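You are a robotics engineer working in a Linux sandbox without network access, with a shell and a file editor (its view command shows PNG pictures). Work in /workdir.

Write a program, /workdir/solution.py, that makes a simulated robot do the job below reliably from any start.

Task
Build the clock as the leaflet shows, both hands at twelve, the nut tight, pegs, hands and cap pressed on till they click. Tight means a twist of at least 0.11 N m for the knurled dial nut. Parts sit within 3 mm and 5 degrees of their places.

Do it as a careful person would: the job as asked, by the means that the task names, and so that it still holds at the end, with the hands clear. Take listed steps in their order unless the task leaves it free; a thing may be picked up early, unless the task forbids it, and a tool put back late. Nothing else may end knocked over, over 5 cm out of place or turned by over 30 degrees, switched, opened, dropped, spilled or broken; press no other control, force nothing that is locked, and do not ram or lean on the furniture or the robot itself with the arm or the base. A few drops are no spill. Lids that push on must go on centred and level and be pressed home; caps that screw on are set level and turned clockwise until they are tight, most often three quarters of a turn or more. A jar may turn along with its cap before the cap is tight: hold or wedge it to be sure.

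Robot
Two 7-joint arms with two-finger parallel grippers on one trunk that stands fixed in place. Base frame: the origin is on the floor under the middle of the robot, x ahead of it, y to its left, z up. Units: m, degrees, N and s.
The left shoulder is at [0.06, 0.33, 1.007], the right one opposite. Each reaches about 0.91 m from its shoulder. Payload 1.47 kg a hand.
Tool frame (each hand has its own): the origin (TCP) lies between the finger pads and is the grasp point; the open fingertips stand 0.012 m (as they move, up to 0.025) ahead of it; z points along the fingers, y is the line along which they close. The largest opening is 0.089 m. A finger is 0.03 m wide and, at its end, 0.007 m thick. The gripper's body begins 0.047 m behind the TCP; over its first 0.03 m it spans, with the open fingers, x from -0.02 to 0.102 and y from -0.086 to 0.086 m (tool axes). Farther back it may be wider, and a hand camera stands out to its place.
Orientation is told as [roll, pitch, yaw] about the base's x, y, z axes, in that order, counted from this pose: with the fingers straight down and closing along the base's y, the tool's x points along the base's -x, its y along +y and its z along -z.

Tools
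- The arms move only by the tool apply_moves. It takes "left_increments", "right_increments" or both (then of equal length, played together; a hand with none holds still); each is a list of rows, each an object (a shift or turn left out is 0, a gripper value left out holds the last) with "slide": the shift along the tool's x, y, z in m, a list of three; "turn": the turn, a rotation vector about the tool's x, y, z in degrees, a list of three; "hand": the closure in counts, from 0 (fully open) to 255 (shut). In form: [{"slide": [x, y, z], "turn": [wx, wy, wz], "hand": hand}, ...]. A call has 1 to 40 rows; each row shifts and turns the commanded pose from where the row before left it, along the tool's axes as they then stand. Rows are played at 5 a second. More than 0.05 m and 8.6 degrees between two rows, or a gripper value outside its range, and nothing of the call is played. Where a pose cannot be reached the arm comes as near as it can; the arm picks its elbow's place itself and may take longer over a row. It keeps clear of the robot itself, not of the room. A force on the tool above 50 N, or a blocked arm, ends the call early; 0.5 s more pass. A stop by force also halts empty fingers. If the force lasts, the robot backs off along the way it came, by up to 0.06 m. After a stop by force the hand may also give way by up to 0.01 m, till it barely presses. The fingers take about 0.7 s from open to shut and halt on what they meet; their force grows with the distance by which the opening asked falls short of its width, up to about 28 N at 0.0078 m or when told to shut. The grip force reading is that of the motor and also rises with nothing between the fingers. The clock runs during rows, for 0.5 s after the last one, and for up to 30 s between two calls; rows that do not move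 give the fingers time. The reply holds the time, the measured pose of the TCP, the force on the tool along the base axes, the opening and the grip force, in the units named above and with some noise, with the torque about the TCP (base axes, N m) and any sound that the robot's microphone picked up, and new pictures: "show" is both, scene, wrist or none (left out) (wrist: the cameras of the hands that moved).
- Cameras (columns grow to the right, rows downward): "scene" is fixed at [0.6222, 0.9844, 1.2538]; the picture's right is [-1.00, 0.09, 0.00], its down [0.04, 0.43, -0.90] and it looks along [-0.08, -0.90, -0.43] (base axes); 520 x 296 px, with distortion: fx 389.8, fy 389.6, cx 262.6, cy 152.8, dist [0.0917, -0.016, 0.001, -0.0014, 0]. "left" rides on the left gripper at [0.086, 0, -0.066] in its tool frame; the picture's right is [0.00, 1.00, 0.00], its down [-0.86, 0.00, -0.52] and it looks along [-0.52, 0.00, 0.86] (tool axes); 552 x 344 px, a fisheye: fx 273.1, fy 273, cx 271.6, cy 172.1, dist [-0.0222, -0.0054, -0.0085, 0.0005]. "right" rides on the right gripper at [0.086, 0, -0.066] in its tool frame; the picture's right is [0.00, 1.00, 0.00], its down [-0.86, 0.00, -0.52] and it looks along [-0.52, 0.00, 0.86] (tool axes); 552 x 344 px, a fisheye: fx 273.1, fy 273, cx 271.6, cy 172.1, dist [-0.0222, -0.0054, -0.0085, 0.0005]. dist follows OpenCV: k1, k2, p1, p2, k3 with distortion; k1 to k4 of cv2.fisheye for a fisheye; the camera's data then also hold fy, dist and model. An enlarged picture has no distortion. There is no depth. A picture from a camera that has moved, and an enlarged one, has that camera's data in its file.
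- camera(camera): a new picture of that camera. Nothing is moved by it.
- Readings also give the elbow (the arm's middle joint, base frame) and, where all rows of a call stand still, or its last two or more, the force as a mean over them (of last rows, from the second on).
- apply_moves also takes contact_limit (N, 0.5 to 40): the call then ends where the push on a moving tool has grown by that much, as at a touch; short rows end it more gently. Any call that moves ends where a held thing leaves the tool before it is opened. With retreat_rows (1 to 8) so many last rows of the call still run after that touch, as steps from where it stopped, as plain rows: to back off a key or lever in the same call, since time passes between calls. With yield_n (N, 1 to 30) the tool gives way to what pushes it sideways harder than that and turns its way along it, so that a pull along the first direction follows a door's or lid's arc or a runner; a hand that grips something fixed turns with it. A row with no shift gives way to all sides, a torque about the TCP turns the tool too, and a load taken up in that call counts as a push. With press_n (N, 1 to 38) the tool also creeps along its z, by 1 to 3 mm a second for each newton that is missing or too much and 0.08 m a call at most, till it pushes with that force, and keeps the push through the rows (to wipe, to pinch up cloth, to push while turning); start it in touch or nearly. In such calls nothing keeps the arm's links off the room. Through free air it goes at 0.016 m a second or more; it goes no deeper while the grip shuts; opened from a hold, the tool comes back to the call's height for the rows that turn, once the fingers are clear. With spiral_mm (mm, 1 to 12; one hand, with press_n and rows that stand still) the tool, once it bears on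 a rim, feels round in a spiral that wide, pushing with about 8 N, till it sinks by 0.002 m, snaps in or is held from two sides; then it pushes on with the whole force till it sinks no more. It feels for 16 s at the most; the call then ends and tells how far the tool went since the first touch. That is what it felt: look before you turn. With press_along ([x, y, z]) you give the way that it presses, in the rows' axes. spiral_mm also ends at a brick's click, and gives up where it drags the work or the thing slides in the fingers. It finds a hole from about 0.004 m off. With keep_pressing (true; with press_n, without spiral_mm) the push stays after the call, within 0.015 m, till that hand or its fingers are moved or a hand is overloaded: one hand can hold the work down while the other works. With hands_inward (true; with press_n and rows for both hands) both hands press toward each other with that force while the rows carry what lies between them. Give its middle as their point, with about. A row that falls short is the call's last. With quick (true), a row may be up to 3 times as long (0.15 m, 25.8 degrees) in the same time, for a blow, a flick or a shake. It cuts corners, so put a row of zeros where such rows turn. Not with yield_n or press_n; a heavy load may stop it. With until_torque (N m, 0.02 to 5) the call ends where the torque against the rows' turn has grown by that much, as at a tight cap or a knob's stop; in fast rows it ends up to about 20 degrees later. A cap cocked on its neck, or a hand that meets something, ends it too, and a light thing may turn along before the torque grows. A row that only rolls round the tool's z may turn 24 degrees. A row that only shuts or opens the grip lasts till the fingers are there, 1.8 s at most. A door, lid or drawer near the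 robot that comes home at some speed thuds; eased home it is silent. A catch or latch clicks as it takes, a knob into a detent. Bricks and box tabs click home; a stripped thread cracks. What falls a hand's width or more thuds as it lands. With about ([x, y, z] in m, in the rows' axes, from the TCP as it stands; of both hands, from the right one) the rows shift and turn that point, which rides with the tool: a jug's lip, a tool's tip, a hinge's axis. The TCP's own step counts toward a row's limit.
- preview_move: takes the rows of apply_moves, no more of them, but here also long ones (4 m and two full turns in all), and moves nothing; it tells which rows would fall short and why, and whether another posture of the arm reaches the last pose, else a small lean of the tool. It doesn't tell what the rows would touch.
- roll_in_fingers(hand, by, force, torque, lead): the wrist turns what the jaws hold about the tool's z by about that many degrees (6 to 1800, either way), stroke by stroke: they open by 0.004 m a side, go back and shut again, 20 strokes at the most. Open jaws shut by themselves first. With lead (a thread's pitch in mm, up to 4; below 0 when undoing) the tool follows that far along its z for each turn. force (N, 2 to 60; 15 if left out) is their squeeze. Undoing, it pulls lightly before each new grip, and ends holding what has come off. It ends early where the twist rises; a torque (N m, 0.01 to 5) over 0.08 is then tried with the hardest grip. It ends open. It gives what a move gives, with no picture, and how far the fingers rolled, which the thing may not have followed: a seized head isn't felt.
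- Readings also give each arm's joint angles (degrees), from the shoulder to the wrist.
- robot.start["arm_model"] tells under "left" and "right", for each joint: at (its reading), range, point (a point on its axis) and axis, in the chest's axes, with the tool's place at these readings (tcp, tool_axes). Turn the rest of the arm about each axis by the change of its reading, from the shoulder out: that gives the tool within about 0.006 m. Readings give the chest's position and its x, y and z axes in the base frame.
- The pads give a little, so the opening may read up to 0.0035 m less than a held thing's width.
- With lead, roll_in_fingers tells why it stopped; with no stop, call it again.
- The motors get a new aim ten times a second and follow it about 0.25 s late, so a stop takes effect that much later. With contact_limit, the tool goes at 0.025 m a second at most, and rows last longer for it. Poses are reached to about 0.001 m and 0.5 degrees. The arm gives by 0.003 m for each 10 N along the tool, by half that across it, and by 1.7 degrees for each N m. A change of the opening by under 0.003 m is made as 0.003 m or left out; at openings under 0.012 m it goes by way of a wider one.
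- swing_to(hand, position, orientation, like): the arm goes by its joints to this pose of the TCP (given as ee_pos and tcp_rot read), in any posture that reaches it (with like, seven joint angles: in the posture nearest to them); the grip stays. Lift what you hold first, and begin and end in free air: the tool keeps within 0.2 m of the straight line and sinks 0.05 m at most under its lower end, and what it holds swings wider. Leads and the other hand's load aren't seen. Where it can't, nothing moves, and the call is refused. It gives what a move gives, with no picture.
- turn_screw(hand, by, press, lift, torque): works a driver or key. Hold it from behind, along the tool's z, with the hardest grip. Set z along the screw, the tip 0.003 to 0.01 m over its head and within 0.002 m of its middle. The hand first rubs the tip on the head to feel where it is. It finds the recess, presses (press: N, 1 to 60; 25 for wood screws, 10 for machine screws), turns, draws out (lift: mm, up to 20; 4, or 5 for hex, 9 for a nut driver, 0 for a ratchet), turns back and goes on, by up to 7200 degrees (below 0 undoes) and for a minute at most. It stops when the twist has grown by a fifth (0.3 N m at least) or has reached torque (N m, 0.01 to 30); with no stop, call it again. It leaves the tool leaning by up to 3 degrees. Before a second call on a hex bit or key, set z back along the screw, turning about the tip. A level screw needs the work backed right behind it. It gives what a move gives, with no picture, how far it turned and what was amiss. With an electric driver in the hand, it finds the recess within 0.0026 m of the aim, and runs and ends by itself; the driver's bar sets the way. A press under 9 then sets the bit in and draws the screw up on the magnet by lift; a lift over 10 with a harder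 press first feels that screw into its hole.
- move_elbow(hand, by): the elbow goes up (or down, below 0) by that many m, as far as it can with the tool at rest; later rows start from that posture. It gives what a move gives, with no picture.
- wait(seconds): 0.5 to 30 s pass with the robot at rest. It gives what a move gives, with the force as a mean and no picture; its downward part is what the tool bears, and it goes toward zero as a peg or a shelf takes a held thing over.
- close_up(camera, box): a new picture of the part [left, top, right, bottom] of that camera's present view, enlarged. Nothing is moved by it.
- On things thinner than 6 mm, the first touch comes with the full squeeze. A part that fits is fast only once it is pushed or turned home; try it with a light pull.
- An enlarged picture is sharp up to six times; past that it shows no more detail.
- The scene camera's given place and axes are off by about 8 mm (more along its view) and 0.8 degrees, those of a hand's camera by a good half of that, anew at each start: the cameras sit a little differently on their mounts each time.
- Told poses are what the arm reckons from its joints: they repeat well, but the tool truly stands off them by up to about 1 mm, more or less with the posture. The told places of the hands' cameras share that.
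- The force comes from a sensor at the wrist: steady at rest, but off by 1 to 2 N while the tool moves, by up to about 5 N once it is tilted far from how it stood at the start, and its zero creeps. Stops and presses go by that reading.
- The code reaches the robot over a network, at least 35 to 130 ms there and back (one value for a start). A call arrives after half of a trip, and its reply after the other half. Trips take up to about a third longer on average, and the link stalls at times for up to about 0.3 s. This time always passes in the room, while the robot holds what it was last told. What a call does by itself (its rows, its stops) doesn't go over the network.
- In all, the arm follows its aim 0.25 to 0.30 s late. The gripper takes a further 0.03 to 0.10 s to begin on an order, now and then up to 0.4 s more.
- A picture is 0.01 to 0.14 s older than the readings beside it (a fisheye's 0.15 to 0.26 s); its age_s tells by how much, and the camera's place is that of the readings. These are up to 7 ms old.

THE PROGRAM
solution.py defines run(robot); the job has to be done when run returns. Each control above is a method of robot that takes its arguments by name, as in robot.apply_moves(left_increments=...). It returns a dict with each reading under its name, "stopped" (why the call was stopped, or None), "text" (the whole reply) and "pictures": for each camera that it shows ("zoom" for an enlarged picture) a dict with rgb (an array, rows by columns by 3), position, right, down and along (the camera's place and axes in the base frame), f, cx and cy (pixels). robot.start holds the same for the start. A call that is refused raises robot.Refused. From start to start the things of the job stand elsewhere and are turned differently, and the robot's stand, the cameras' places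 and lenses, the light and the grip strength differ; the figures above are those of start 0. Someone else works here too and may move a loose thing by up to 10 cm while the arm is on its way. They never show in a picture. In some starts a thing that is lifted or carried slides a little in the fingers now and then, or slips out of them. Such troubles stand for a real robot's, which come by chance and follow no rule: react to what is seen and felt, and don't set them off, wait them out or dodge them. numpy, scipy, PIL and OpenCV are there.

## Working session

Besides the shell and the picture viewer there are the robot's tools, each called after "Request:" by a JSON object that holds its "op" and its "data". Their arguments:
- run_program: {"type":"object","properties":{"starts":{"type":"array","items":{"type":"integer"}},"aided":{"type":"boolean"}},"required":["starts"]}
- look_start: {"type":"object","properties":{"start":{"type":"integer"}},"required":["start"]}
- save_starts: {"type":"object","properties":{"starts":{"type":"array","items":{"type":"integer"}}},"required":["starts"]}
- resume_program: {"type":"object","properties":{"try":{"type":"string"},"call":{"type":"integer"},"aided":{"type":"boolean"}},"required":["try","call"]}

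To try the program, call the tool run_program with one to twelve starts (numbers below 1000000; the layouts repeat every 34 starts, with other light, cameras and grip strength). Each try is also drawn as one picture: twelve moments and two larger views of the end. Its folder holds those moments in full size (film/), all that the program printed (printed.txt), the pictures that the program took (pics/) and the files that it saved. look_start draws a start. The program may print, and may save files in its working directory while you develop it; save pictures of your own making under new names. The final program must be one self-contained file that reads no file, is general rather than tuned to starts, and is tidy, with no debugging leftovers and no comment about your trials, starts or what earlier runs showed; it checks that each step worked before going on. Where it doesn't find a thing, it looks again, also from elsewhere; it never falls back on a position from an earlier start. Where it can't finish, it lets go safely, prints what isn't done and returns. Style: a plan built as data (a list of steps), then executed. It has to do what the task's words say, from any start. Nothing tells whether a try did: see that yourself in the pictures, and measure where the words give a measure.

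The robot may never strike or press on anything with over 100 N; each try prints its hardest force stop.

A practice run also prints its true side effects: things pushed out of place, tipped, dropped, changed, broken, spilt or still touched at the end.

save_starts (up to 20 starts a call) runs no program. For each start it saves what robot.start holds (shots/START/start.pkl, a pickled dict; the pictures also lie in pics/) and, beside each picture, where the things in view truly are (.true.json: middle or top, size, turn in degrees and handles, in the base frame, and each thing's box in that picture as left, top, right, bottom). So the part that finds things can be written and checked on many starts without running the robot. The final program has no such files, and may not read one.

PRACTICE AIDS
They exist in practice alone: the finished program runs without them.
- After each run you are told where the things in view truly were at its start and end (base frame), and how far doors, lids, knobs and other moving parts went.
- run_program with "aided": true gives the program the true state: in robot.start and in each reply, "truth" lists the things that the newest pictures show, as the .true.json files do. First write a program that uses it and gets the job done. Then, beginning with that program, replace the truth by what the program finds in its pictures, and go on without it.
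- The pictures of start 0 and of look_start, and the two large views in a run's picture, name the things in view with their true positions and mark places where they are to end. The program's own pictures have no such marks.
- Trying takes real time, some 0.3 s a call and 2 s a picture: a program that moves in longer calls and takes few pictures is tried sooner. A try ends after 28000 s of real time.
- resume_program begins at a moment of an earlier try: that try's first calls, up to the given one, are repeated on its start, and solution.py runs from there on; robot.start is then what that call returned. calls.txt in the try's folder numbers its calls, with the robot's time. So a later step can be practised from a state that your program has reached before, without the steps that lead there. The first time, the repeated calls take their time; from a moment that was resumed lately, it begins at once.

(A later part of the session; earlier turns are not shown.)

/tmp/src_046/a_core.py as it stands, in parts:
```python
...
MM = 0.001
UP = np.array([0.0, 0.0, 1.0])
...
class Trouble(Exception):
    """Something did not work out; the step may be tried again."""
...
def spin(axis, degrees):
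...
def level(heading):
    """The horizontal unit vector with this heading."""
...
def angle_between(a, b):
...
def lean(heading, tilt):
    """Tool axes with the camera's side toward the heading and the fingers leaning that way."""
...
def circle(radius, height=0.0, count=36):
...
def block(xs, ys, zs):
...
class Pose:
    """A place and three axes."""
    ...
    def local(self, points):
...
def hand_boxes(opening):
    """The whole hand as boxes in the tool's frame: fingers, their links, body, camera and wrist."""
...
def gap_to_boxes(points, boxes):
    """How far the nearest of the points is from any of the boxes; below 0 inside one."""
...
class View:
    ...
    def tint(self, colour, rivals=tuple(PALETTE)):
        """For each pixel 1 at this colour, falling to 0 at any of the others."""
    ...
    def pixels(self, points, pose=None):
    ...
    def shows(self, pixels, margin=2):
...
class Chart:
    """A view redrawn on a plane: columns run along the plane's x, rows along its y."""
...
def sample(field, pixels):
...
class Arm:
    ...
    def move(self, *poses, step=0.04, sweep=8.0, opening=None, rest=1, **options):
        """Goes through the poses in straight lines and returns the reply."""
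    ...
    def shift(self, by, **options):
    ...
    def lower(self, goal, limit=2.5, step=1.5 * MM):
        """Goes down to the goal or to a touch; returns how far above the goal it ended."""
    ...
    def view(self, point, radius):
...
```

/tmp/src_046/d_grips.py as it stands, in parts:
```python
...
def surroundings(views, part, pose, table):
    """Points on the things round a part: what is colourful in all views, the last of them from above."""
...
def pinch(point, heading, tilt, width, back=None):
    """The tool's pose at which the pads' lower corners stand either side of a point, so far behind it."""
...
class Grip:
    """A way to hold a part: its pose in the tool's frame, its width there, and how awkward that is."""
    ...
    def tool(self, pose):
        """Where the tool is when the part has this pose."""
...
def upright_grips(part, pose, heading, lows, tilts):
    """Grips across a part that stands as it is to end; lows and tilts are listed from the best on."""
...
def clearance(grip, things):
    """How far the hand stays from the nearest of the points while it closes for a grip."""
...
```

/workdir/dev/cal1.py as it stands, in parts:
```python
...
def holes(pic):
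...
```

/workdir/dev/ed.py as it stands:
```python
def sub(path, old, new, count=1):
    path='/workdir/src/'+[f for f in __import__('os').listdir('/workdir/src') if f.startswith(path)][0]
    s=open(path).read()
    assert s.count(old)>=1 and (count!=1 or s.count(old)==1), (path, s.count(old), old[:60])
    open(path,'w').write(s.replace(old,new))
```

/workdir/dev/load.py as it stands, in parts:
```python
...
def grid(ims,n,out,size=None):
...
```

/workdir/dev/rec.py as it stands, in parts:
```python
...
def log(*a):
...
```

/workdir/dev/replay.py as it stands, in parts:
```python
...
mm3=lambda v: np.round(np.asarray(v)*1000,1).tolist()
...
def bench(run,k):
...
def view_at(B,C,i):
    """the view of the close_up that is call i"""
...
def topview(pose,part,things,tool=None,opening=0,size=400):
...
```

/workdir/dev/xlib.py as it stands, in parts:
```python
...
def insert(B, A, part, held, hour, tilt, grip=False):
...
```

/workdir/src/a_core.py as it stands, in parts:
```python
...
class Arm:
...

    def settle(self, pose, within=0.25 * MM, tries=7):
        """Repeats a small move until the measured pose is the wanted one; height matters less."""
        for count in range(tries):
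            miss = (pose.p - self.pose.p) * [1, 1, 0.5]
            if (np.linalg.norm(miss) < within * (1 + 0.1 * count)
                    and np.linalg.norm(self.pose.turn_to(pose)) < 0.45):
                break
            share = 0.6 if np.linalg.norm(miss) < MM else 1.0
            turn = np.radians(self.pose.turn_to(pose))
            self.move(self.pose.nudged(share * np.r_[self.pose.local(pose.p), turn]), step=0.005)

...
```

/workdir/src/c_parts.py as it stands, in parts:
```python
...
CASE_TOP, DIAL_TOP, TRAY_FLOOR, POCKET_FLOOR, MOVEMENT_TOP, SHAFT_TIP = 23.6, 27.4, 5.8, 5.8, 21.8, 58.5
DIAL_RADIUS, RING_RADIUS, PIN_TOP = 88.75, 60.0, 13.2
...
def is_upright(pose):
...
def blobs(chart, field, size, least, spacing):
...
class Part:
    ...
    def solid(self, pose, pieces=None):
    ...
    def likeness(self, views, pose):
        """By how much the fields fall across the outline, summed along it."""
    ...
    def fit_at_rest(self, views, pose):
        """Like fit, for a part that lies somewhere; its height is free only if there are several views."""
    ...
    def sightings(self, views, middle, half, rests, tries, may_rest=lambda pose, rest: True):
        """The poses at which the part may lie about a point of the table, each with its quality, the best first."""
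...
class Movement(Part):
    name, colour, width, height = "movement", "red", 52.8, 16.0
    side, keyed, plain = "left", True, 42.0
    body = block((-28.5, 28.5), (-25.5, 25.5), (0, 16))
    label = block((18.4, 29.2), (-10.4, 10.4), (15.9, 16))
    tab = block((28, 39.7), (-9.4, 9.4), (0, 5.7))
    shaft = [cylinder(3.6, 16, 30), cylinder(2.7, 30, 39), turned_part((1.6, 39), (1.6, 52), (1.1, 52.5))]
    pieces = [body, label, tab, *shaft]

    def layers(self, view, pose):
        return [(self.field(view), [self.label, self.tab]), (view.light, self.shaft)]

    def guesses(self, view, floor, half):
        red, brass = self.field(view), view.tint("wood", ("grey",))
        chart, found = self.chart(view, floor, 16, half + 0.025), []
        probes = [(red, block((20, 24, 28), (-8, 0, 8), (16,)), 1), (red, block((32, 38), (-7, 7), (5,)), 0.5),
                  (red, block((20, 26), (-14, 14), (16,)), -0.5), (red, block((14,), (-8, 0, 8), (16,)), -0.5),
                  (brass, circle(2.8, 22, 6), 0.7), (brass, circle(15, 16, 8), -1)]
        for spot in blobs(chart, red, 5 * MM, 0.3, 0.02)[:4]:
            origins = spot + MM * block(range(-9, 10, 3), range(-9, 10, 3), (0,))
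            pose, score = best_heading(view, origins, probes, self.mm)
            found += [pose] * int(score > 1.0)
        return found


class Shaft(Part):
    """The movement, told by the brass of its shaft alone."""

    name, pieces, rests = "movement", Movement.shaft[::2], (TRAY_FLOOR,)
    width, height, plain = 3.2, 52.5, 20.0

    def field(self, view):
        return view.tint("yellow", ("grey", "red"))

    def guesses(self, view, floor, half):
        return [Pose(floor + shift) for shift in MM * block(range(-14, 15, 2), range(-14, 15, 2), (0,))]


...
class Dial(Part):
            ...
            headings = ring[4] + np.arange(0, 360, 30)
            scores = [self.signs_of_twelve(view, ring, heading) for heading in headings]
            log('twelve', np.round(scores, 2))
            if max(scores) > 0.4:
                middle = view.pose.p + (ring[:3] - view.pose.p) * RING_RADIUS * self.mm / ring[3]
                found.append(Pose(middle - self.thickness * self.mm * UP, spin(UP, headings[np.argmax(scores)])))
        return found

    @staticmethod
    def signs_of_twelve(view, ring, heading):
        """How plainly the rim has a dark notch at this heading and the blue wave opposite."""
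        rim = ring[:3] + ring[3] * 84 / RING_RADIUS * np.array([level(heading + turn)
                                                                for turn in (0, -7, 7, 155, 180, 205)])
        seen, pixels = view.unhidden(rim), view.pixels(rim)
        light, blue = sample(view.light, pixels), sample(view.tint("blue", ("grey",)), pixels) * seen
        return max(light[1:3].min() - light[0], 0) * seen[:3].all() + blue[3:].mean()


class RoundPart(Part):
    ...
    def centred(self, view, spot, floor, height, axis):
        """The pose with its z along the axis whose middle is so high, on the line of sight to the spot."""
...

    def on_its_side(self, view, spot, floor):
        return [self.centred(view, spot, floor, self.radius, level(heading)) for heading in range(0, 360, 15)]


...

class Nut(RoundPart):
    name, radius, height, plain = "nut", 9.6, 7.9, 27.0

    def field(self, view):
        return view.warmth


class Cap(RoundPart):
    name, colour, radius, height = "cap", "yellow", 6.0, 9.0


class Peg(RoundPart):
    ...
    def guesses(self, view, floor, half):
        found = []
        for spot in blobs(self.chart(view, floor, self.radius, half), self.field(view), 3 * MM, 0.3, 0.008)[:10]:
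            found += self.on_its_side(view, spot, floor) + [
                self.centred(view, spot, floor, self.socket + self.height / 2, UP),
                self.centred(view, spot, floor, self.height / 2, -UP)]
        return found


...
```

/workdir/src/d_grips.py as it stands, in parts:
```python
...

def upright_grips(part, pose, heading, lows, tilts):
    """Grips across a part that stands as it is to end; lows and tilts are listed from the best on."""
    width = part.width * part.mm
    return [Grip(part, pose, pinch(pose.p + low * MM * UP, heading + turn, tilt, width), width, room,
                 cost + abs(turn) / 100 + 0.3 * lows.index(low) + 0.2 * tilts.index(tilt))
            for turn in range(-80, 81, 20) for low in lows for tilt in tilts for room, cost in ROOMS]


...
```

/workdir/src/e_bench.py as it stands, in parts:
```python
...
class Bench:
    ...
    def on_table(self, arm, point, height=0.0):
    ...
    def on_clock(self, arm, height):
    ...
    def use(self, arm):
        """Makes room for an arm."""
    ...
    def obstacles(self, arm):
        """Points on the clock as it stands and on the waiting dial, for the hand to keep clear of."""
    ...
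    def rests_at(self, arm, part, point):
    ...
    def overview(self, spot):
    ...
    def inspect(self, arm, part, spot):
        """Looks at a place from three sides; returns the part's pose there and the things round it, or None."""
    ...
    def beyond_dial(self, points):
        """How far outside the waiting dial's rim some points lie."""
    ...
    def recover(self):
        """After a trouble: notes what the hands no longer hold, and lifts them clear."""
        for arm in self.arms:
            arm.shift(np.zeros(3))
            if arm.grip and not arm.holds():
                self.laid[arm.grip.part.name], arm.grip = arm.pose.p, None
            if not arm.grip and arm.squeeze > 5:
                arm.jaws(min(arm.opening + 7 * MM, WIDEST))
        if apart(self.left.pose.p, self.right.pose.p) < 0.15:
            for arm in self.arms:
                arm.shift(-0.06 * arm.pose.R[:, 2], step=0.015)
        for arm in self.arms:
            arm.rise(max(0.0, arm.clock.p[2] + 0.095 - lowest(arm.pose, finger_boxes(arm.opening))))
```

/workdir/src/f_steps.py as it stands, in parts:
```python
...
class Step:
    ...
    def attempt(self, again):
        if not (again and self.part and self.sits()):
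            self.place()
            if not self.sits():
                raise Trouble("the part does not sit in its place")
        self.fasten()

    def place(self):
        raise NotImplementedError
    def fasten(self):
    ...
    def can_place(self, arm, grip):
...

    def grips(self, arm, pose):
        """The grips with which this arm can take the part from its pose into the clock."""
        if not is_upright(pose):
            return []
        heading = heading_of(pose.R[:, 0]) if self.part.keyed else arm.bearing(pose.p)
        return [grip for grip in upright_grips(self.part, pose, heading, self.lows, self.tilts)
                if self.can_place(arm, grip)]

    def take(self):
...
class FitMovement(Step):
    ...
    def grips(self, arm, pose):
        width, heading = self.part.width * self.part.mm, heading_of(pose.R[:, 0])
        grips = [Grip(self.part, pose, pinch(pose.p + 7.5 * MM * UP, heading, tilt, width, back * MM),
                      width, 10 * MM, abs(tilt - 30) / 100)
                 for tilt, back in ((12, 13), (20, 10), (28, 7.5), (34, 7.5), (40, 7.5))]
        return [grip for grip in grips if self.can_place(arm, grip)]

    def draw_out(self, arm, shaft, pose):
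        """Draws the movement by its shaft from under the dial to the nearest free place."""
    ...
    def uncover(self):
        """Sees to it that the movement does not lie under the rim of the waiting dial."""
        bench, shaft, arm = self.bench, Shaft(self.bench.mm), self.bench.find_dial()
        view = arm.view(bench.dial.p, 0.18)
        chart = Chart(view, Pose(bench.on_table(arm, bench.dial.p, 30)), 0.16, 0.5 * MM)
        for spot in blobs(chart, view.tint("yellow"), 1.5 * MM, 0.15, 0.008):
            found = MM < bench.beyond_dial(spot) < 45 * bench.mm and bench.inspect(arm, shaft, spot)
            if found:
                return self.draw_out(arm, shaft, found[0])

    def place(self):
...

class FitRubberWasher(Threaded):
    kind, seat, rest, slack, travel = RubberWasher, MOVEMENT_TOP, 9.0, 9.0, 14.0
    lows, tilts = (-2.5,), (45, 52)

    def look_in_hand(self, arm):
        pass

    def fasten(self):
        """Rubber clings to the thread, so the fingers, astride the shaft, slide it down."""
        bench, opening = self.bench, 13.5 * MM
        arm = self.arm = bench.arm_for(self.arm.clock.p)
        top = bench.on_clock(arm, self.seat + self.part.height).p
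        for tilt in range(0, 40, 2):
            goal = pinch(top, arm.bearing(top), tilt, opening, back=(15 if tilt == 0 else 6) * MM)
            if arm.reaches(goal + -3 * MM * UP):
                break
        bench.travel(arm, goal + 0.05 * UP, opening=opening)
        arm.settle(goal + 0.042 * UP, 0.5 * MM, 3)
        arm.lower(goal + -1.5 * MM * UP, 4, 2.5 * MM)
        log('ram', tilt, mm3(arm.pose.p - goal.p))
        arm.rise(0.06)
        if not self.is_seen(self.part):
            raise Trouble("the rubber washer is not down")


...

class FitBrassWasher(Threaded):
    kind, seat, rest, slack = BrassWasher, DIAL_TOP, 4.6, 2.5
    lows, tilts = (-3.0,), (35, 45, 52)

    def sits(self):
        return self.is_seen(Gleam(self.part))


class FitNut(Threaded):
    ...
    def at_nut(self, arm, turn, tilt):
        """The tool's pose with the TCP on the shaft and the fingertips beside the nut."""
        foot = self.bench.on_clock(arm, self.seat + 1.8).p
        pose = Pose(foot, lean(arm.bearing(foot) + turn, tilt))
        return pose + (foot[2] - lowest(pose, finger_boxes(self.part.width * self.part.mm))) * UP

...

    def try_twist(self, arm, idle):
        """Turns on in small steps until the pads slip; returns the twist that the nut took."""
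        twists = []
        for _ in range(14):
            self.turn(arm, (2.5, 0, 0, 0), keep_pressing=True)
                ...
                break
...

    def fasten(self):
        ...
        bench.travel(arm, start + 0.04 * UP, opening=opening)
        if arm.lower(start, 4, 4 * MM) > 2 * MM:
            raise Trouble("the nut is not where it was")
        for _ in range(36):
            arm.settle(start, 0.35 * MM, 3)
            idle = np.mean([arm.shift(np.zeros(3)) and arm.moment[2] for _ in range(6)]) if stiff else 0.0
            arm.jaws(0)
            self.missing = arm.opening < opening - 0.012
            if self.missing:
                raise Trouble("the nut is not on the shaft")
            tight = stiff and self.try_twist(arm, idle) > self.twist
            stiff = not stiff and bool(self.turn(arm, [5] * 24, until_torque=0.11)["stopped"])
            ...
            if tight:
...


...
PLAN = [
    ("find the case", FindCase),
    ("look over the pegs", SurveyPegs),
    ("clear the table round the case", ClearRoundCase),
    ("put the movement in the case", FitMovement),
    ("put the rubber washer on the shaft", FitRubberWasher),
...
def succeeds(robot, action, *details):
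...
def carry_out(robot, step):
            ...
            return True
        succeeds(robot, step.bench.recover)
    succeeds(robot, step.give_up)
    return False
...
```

```bash
cd /workdir && cat > /tmp/r.py <<'E'
import sys; sys.path.insert(0,'/workdir/dev')
from replay import *
B,F=bench('047_start68',3); C=F.C
B.dial=Pose([0.6844,0.3577,0.7837])
ix=[i for i in range(175,187) if C[i][0]=='close_up'][-3:]
views=[view_at(B,C,i)[1] for i in ix]; arm=B.left; part=Movement(B.mm)
pose=Pose([0.5702,0.2588,0.7486]); pose,q=part.fit_at_rest(views,pose)
sur=surroundings(views,part,pose,arm.clock.p[2]); ob=B.obstacles(arm)
for g in FitMovement(B).grips(arm,pose):
    t=g.tool(pose); boxes=hand_boxes(g.opening)
    d=[gap_to_boxes(t.local(p[None]),boxes) for p in sur]; j=np.argmin(d)
    print(mm3([clearance(g,sur),clearance(g,ob)]), mm3(sur[j]-pose.p))
grid([np.clip(v.rgb,0,255).astype(np.uint8) for v in views]+[topview(pose,part,sur)],4,'/workdir/v/a.png',400)
E
python /tmp/r.py
```

```text
[1.3, 28.1] [-15.0, -37.5, 6.5]
[1.1, 27.7] [-11.2, -35.0, 6.5]
[0.9, 27.3] [-10.0, -37.5, 6.5]
[0.8, 27.7] [-10.0, -37.5, 6.5]
[0.8, 28.4] [-10.0, -37.5, 6.5]
```

View /workdir/v/a.png

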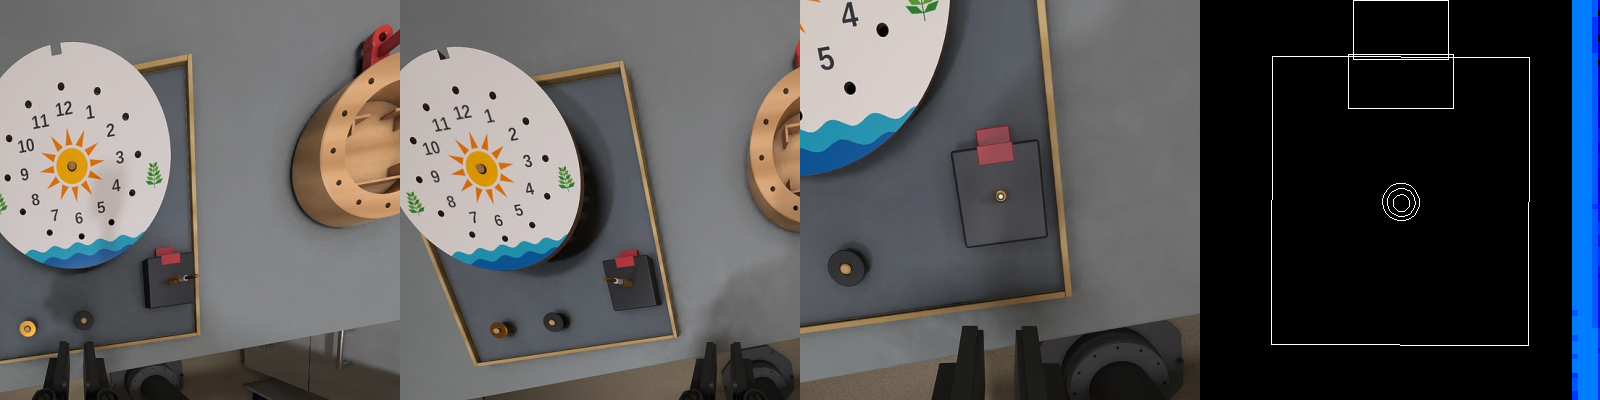

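```bash
cd /workdir && python - <<'E'
import sys; sys.path.insert(0,'dev')
from ed import sub
# movement
sub('f','''        grips = [Grip(self.part, pose, pinch(pose.p + 7.5 * MM * UP, heading, tilt, width, back * MM),
                      width, 10 * MM, abs(tilt - 30) / 100)
                 for tilt, back in ((12, 13), (20, 10), (28, 7.5), (34, 7.5), (40, 7.5))]
''','''        grips = [Grip(self.part, pose, pinch(pose.p + low * MM * UP, heading, tilt, width, back * MM),
                      width, 10 * MM, abs(tilt - 30) / 100 + (low - 7.5) / 5)
                 for tilt, back in ((12, 13), (20, 10), (28, 7.5), (34, 7.5), (40, 7.5)) for low in (7.5, 9.5)]
''')
sub('c','''    pieces = [body, label, tab, *shaft]
''','''    pieces, spared = [body, label, tab, *shaft], block((35, 39), range(-9, 10, 3), (3, 5.7))
''')
sub('f','''        view = arm.view(bench.dial.p, 0.18)
        chart = Chart(view, Pose(bench.on_table(arm, bench.dial.p, 30)), 0.16, 0.5 * MM)
        for spot in blobs(chart, view.tint("yellow"), 1.5 * MM, 0.15, 0.008):
            found = MM < bench.beyond_dial(spot) < 45 * bench.mm and bench.inspect(arm, shaft, spot)
            if found:
                return self.draw_out(arm, shaft, found[0])
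''','''        view, clear, before = arm.view(bench.dial.p, 0.18), 45 * bench.mm, bench.dial.p + [-0.11, -0.04, 0]
        if any(doubts < 1 and bench.beyond_dial(pose.p) > clear
               for doubts, pose in bench.spot(*bench.overview(before), self.part, before)):
            return
        chart = Chart(view, Pose(bench.on_table(arm, bench.dial.p, 30)), 0.16, 0.5 * MM)
        spots = blobs(chart, view.tint("yellow"), 1.5 * MM, 0.15, 0.008)
        for spot in [spot for spot in spots if MM < bench.beyond_dial(spot) < clear][:5]:
            found = bench.inspect(bench.use(arm), shaft, spot)
            if found:
                return self.draw_out(arm, shaft, found[0])
''')
sub('c','width, height, plain = 3.2, 52.5, 20.0','width, height, plain = 3.2, 52.5, 34.0')
# grips cleared when the part is in place
sub('f','''                raise Trouble("the part does not sit in its place")
        self.fasten()
''','''                raise Trouble("the part does not sit in its place")
        self.bench.left.grip = self.bench.right.grip = None
        self.fasten()
''')
sub('f','''        succeeds(robot, step.bench.recover)
''','''        any(succeeds(robot, step.bench.recover) for _ in range(3))
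''')
# nut
sub('f','''        """The tool's pose with the TCP on the shaft and the fingertips beside the nut."""
        foot = self.bench.on_clock(arm, self.seat + 1.8).p
''','''        """The tool's pose with the TCP on the shaft and the fingertips on the dial beside the nut."""
        foot = self.bench.on_clock(arm, DIAL_TOP).p
''')
sub('f','''        if arm.lower(start, 4, 4 * MM) > 2 * MM:
            raise Trouble("the nut is not where it was")
        for _ in range(36):
''','''        arm.settle(start + 0.02 * UP, 0.4 * MM, 3)
        face = arm.lower(start + -4 * MM * UP, 3, 2.5 * MM) - 4 * MM
        log('face %.1f' % (face * 1000))
        if face > 3 * MM:
            raise Trouble("the nut is not where it was")
        start += (face + 2 * MM) * UP
        for stroke in range(36):
''')
sub('f','''            self.missing = arm.opening < opening - 0.012
            if self.missing:
                raise Trouble("the nut is not on the shaft")
''','''            if arm.opening < opening - 0.012:
                self.missing = stroke == 0
                raise Trouble("the nut is not in the fingers")
''')
sub('f','''            idle = np.mean([arm.shift(np.zeros(3)) and arm.moment[2] for _ in range(6)]) if stiff else 0.0
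''','''            idle = self.idle_twist(arm) if stiff else 0.0
''')
sub('f','''    def try_twist(self, arm, idle):''','''    @staticmethod
    def idle_twist(arm):
        """What the wrist reads with nothing to turn."""
        readings = []
        for _ in range(6):
            arm.pause()
            readings.append(arm.moment[2])
        return np.mean(readings)

    def try_twist(self, arm, idle):''')
sub('f','''            arm.shift(np.zeros(3))
''','''            arm.pause()
''')
sub('e','arm.shift(np.zeros(3))','arm.pause()')
sub('a','''    def settle(self''','''    def pause(self):
        """Stands still for a fresh reading, and ends a push."""
        return self.move(self.pose)

    def settle(self''')
# flat washers
sub('d','''def upright_grips(part, pose, heading, lows, tilts):''','''def upright_grips(part, pose, heading, lows, tilts, back=None):''')
sub('d','''    width = part.width * part.mm
    return [Grip(part, pose, pinch(pose.p + low * MM * UP, heading + turn, tilt, width), width, room,
                 cost + abs(turn) / 100 + 0.3 * lows.index(low) + 0.2 * tilts.index(tilt))
            for turn in range(-80, 81, 20) for low''','''    width, turns = part.width * part.mm, range(-80, 81, 20) if part.keyed else range(-165, 181, 15)
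    return [Grip(part, pose, pinch(pose.p + low * MM * UP, heading + turn, tilt, width, back), width, room,
                 cost + abs(turn) / 100 + 0.3 * lows.index(low) + 0.2 * tilts.index(tilt))
            for turn in turns for low''')
sub('f','''        return [grip for grip in upright_grips(self.part, pose, heading, self.lows, self.tilts)
                if self.can_place(arm, grip)]
''','''        return [grip for grip in upright_grips(self.part, pose, heading, *self.stances(arm, pose))
                if self.can_place(arm, grip)]
''')
sub('f','''    def grips(self, arm, pose):
        """The grips with''','''    def stances(self, arm, pose):
        """How high on the part the pads' corners may stand (mm), and how the tool may lean."""
        return self.lows, self.tilts

    def grips(self, arm, pose):
        """The grips with''')
sub('f','''class FitRubberWasher(Threaded):''','''class FitWasher(Threaded):
    def stances(self, arm, pose):
        """Off its pin, a washer is held only if the pads' corners touch the floor just beyond its middle."""
        if abs(pose.p[2] - self.bench.on_clock(arm, PIN_TOP).p[2]) < 3.5 * MM:
            return self.lows, self.tilts
        return (-1.5,), (52, 60, 42), -1.8 * MM


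class FitRubberWasher(FitWasher):''')
sub('f','class FitBrassWasher(Threaded):','class FitBrassWasher(FitWasher):')
# nut and cap on other faces
sub('c','''    def on_its_side(self, view, spot, floor):
        return [self.centred(view, spot, floor, self.radius, level(heading)) for heading in range(0, 360, 15)]
''','''    def on_its_side(self, view, spot, floor, headings=range(-90, 90, 15)):
        return [self.centred(view, spot, floor, self.radius, level(heading)) for heading in headings]
''')
sub('c','found += self.on_its_side(view, spot, floor) + [','found += self.on_its_side(view, spot, floor, range(0, 360, 15)) + [')
sub('c','''class Nut(RoundPart):
    name, radius, height, plain = "nut", 9.6, 7.9, 27.0
''','''class Stub(RoundPart):
    """A part that is thick enough to lie on its side."""

    colour = "yellow"

    def guesses(self, view, floor, half):
        spots = blobs(self.chart(view, floor, self.radius, half), view.tint(self.colour), 3 * MM, 0.3, 0.012)[:4]
        return super().guesses(view, floor, half) + [
            pose for spot in spots for pose in self.on_its_side(view, spot, floor)]


class Nut(Stub):
    name, radius, height, plain = "nut", 9.6, 7.9, 27.0
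''')
sub('c','''class Cap(RoundPart):
    name, colour, radius, height = "cap", "yellow", 6.0, 9.0
''','''class Cap(Stub):
    name, radius, height = "cap", 6.0, 9.0

    def fit_at_rest(self, views, pose):
        """It stands on its top if its hole shows."""
        pose, quality = super().fit_at_rest(views, pose)
        middle, around = (sample(views[-1].light, views[-1].pixels(pose(self.mm * points))) for points in (
            block((-1.2, 0, 1.2), (-1.2, 0, 1.2), (self.height,)), circle(4, self.height)))
        log('  cap hole %.2f' % (np.median(around) - np.sort(middle)[1]))
        if is_upright(pose) and np.sort(middle)[1] < np.median(around) - 0.15:
            pose = pose @ Pose(self.height * self.mm * UP, spin([1, 0, 0], 180))
        return pose, quality
''')
E
cat > dev/q15.py <<'E'
"""q15.py step run...: replays the inspections of a step"""
import sys,time; sys.path.insert(0,'/workdir/dev')
from replay import *
step=int(sys.argv[1]); holes=[]
g['log']=lambda *a: holes.append(a[0].split()[-1]) if 'cap hole' in a[0] else None
for d in sorted(sum([glob.glob('/workdir/runs/%s*'%p) for p in sys.argv[2:]],[])):
    run=os.path.basename(d)
    if not os.path.exists(d+'/state_%d.pkl'%step): continue
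    B,F=bench(run,step); C=F.C; k=None; part=PLAN[step][1](B,*PLAN[step][2:]).part; n=0
    for l in open(d+'/log.txt'):
        m=re.search(r'===== (\d+)',l)
        if m: k=int(m.group(1))
        if k==step and '] inspect' in l and n<4:
            n+=1; i=int(l[1:].split()[0]); ix=[j for j in range(i-14,i+1) if C[j][0]=='close_up'][-3:]
            av=[view_at(B,C,j) for j in ix]; arm=av[0][0]; views=[v for _,v in av]
            spot=np.array(eval(re.search(r'\((\[.*?\])',l).group(1)))/1000; holes.clear(); t=time.time()
            S=part.sightings(views,B.on_table(arm,spot),0.025,B.rests_at(arm,part,spot),3)[:1]
            print(run,i,'was',' '.join(l.split()[-3:]),'now',[(round(angle_between(p.R[:,2],UP)),round((np.vstack(part.solid(p))[:,2].min()-arm.clock.p[2])/B.mm,1).item(),round(float(q),2),round(float(part.likeness(views,p)),1)) for p,q in S],holes[:3],'%.1fs'%(time.time()-t))
E
python dev/q15.py 22 046 047; grep -h "inspect movement" runs/045*/log.txt | head -3
```

```text
046_start34 1556 was 0 0.93 28.3 now [(0, 4.3, 0.93, 28.3)] ['-0.00', '-0.17', '-0.12'] 0.2s
046_start35 1705 was 1 0.84 26.6 now [(1, 4.6, 0.84, 26.6)] ['0.00', '-0.23', '-0.23'] 0.2s
046_start36 1714 was 1 0.93 18.1 now [(1, 4.0, 0.93, 18.1)] ['0.00', '-0.15', '-0.36'] 0.2s
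046_start38 2089 was 2 0.98 19.0 now [(2, 4.5, 0.98, 19.0)] ['0.00', '-0.12', '-0.17'] 0.2s
046_start39 1642 was 1 0.98 32.7 now [(1, 3.7, 0.98, 32.7)] ['0.00', '-0.22', '-0.06'] 0.2s
046_start44 1852 was 1 0.93 17.4 now [(1, 5.6, 0.93, 17.4)] ['0.01', '0.01'] 0.1s
046_start48 1688 was 0 0.97 23.6 now [(0, 5.0, 0.96, 23.6)] ['0.01', '-0.27', '-0.30'] 0.2s
047_start68 1166 was 0 0.92 31.1 now [(0, 4.8, 0.92, 31.1)] ['0.01', '-0.27', '-0.28'] 0.2s
047_start68 1195 was 0 0.96 31.2 now [(0, 5.0, 0.96, 31.2)] ['0.01', '-0.09', '-0.09'] 0.2s
047_start68 1325 was 1 0.96 31.2 now [(1, 4.7, 0.95, 31.2)] ['0.00', '-0.16', '-0.28'] 0.2s
047_start69 943 was 1 0.97 31.6 now [(1, 5.4, 0.97, 31.6)] ['0.01', '-0.16', '-0.06'] 0.2s
047_start69 972 was 0 0.86 32.3 now [(0, 5.4, 0.86, 32.3)] ['0.01', '-0.11', '-0.03'] 0.2s
047_start70 898 was 0 0.97 33.3 now [(0, 4.8, 0.97, 33.3)] ['0.01', '-0.09', '-0.22'] 0.2s
047_start70 939 was 2 0.85 33.5 now [(178, 4.2, 0.86, 31.9)] ['0.63', '-0.00', '-0.01'] 0.2s
047_start71 899 was 1 0.94 29.9 now [(1, 3.4, 0.93, 29.9)] ['0.00', '-0.07', '-0.09'] 0.2s
047_start71 928 was 1 0.89 28.6 now [(1, 3.2, 0.89, 28.6)] ['-0.03', '0.01', '-0.02'] 0.2s
047_start72 881 was 1 0.99 27.5 now [(1, 4.0, 0.99, 27.5)] ['0.01', '-0.26', '-0.13'] 0.2s
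047_start72 923 was 2 0.56 29.6 now [(93, 4.2, 0.95, 30.3)] ['-0.01', '-0.02', '0.13'] 0.2s
047_start73 940 was 2 0.94 29.8 now [(2, 4.4, 0.94, 29.8)] ['0.00', '-0.13', '-0.08'] 0.2s
047_start73 970 was 1 0.95 29.9 now [(1, 4.4, 0.95, 29.9)] ['0.01', '-0.26', '-0.31'] 0.2s
[23 100s] inspect movement ([612.5, 188.3, 736.4], [0.0, -0.8, 9.7]) tilt 1 0.76 49.5
[57 141s] inspect movement ([655.9, 219.4, 737.0], [-0.7, 0.2, -0.2]) tilt 1 0.86 21.5
[84 178s] inspect movement ([620.9, 190.5, 736.0], [0.4, -0.8, 9.9]) tilt 1 0.79 50.0
```

```bash
cd /workdir && python - <<'E'
import sys; sys.path.insert(0,'dev')
from ed import sub
sub('c','if is_upright(pose) and np.sort(middle)[1] < np.median(around) - 0.15:','if len(views) > 1 and is_upright(pose) and np.sort(middle)[1] < np.median(around) - 0.2:')
sub('c','''            pose = pose @ Pose(self.height * self.mm * UP, spin([1, 0, 0], 180))
''','''            pose = self.overturned(pose)
''')
sub('c','''    def on_its_side(self, view''','''    def overturned(self, pose):
        return pose @ Pose(self.height * self.mm * UP, spin([1, 0, 0], 180))

    def on_its_side(self, view''')
sub('c','''            found += [pose] * int(score > 0.7)''','''            found += [pose, self.overturned(pose)] * int(score > 0.7)''')
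E
python dev/q15.py 19 046 047_start7 | cut -c1-90; python dev/q15.py 20 046_start3 047_start7| cut -c1-90; python dev/q15.py 21 046_start3 047_start7| cut -c1-90
```

```text
046_start34 1216 was 2 0.92 29.4 now [(2, -0.9, 0.91, 29.4)] [] 0.2s
046_start35 1342 was 0 0.93 25.3 now [(1, -1.2, 0.92, 25.3)] [] 0.1s
046_start36 1414 was 1 0.85 33.7 now [(1, 4.8, 0.85, 33.7)] [] 0.2s
046_start38 1646 was 1 0.67 5.8 now [(1, 7.8, 0.67, 5.8)] [] 0.1s
046_start38 1657 was 2 0.69 5.8 now [(2, 7.9, 0.68, 5.8)] [] 0.1s
046_start38 1668 was 1 0.7 5.5 now [(1, 7.9, 0.68, 5.5)] [] 0.1s
046_start38 1679 was 1 0.68 5.8 now [(1, 8.1, 0.68, 5.7)] [] 0.1s
046_start39 1337 was 2 0.87 36.7 now [(2, 4.4, 0.86, 36.7)] [] 0.1s
046_start44 1492 was 3 0.78 27.3 now [(2, 5.9, 0.78, 27.2)] [] 0.1s
046_start48 1326 was 2 0.84 27.5 now [(2, 5.2, 0.84, 27.5)] [] 0.1s
046_start50 1445 was 1 0.87 33.3 now [(1, 5.3, 0.87, 33.3)] [] 0.1s
047_start70 424 was 2 0.83 35.5 now [(2, 5.1, 0.83, 35.5)] [] 0.1s
047_start70 453 was 1 0.84 38.4 now [(1, 5.0, 0.84, 38.4)] [] 0.1s
047_start71 370 was 1 0.89 27.5 now [(1, 3.1, 0.89, 27.5)] [] 0.1s
047_start71 400 was 1 0.88 27.0 now [(1, 3.5, 0.89, 27.0)] [] 0.1s
047_start71 599 was 1 0.69 6.8 now [(1, 7.1, 0.68, 6.9)] [] 0.1s
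047_start71 610 was 1 0.66 7.3 now [(1, 7.0, 0.66, 7.4)] [] 0.1s
047_start72 326 was 0 0.89 31.3 now [(0, 4.2, 0.89, 31.3)] [] 0.1s
047_start72 354 was 2 0.9 31.5 now [(2, 3.4, 0.9, 31.5)] [] 0.1s
047_start72 628 was 1 0.17 7.5 now [(89, -4.7, 0.33, 15.7)] [] 0.1s
047_start72 639 was 1 0.63 5.3 now [(0, 7.5, 0.63, 5.2)] [] 0.1s
047_start73 349 was 2 0.89 43.2 now [(2, 4.6, 0.87, 43.6)] [] 0.1s
047_start73 377 was 2 0.88 44.1 now [(2, 4.5, 0.88, 44.1)] [] 0.1s
047_start73 633 was 0 0.66 3.3 now [(0, 7.4, 0.59, 3.4)] [] 0.1s
047_start73 644 was 1 0.66 4.6 now [(1, 7.9, 0.66, 4.6)] [] 0.1s
046_start34 1449 was 0 1.0 65.5 now [(0, 5.3, 1.0, 65.5)] [] 0.6s
046_start35 1615 was 1 1.0 35.2 now [(1, 5.7, 1.0, 35.2)] [] 0.6s
046_start36 1623 was 1 1.0 54.5 now [(1, 4.8, 1.0, 54.5)] [] 0.6s
046_start38 2002 was 1 1.0 67.1 now [(1, 4.9, 1.0, 67.1)] [] 0.6s
046_start39 1558 was 0 1.0 50.3 now [(0, 4.7, 1.0, 50.3)] [] 0.6s
047_start70 659 was 1 0.99 69.7 now [(1, 5.0, 0.99, 69.7)] [] 0.6s
047_start70 689 was 0 1.0 69.6 now [(1, 5.1, 1.0, 69.3)] [] 0.6s
047_start71 751 was 1 1.0 50.4 now [(1, 4.2, 1.0, 50.4)] [] 0.6s
047_start71 779 was 1 1.0 49.4 now [(1, 3.9, 1.0, 49.4)] [] 0.6s
047_start72 736 was 1 1.0 49.3 now [(1, 5.1, 1.0, 49.3)] [] 0.6s
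047_start72 764 was 0 1.0 48.9 now [(0, 4.6, 1.0, 48.9)] [] 0.6s
047_start73 790 was 1 0.99 32.5 now [(1, 5.1, 0.99, 32.5)] [] 0.3s
047_start73 819 was 1 0.99 32.6 now [(1, 5.1, 0.99, 32.6)] [] 0.3s
046_start34 1507 was 0 1.0 60.6 now [(0, 5.4, 1.0, 60.6)] [] 0.6s
046_start35 1657 was 0 1.0 61.5 now [(0, 5.9, 1.0, 61.5)] [] 0.6s
046_start36 1667 was 1 1.0 72.2 now [(1, 5.0, 1.0, 72.2)] [] 0.6s
046_start38 2044 was 1 1.0 62.2 now [(1, 5.9, 1.0, 62.2)] [] 0.6s
046_start39 1601 was 0 1.0 74.4 now [(0, 4.6, 1.0, 74.1)] [] 0.6s
047_start70 735 was 0 0.99 69.7 now [(0, 5.3, 0.99, 69.7)] [] 0.6s
047_start70 763 was 1 1.0 69.0 now [(1, 4.9, 1.0, 69.0)] [] 0.6s
047_start70 807 was 1 0.89 66.4 now [(176, 4.5, 0.94, 66.0)] [] 0.6s
047_start71 826 was 1 1.0 59.7 now [(1, 4.2, 1.0, 59.7)] [] 0.6s
047_start71 855 was 0 1.0 60.3 now [(0, 4.0, 1.0, 60.3)] [] 0.6s
047_start72 808 was 1 1.0 64.4 now [(1, 4.7, 1.0, 64.4)] [] 0.6s
047_start72 836 was 1 1.0 64.7 now [(1, 4.7, 1.0, 64.5)] [] 0.6s
047_start73 864 was 1 1.0 66.3 now [(1, 5.1, 1.0, 66.3)] [] 0.6s
047_start73 892 was 1 1.0 66.6 now [(1, 4.7, 1.0, 66.6)] [] 0.6s
```

```bash
cd /workdir; ls; ls dev src; wc -l src/*.py; cat dev/build.py; cat dev/drop.sh
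```

```text
dev
pics
runs
shots
solution.py
src
start0
v
dev:
_cal.py
base.py
build.py
cal1.py
cal2.pkl
cal2.py
cal3.py
cal4.pkl
cal4.py
cl.py
col1.py
col2.py
col3.py
dim1.py
dim2.py
drop.sh
e1.py
e2.py
e3.py
e4.py
e5.py
ed.py
f1.py
grid.py
head.py
hook.py
kin.py
lg.sh
load.py
main.py
mont.py
mv.py
mv1.py
p1.py
p2.py
pick.py
pos1.py
q1.py
q10.py
q11.py
q12.py
q13.py
q14.py
q15.py
q2.py
q3.py
q4.py
q5.py
q6.py
q7.py
q8.py
q9.py
rec.py
replay.py
s1.py
s2.py
s3.py
s4.py
sh.py
show1.py
show2.py
show3.py
show4.py
show5.py
sz.py
t1.py
t2.py
tr.py
truth.py
x1.py
x10.py
x11.py
x12.py
x13.py
x14.py
x15.py
x16.py
x2.py
x3.py
x4.py
x5.py
x6.py
x7.py
x8.py
x9.py
xlib.py
y1.py

src:
a_core.py
b_calib.py
c_parts.py
d_grips.py
e_bench.py
f_steps.py
   606 src/a_core.py
   159 src/b_calib.py
   385 src/c_parts.py
   141 src/d_grips.py
   493 src/e_bench.py
   599 src/f_steps.py
  2383 total
"""build.py [run:state ...]: dev build of solution.py; env LAST, TRIES, MAIN"""
import sys,glob,base64,zlib,pickle,re,os
sys.path.insert(0,'/workdir/dev'); os.chdir('/workdir')
from load import stream
parts=['dev/head.py']+sorted(glob.glob('src/*.py'))+['dev/rec.py','dev/hook.py']
text=''.join(open(f).read() for f in parts); states=[]
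for a in sys.argv[1:]:
    r,k=a.split(':'); d='runs/'+r if os.path.isdir('runs/'+r) else glob.glob(f'runs/{r}*')[0]
    raw=open(f'{d}/state_{k}.pkl','rb').read()
    own,n=map(int,re.findall(r'\[(\d+) \d+s\] SAVED %s call (\d+)'%k,open(d+'/log.txt').read())[-1])
    R=[c[2] for c in stream(d+'/calls.pkl')[:own+1] if 'left_ee_pos' in c[2]][-1]
    states.append((list(R['left_ee_pos'])+list(R['right_ee_pos'])+[R['time']/1000],base64.b64encode(zlib.compress(raw)).decode()))
    print('resume',d[5:],'call',n,'of',len(open(d+'/calls.txt').read().splitlines()))
text+='\nSKIP = %s'%os.environ.get('SKIP','()')+'\nSTATES = %r\nLAST = %s\nDEV_TRIES = %s\n'%(states,os.environ.get('LAST',99),os.environ.get('TRIES',3))+open(os.environ.get('MAIN','dev/main.py')).read()
compile(text,'solution.py','exec'); open('solution.py','w').write(text)
#!/bin/bash
# DROP=.. SEED=.. drop.sh [run:state]
(echo "DROP=(${DROP}); SEED=${SEED:-0}; NODROP_FIRST=${NDF:-True}"; cat /workdir/dev/x15.py) > /tmp/main_drop.py
MAIN=/tmp/main_drop.py python /workdir/dev/build.py "$@"
```

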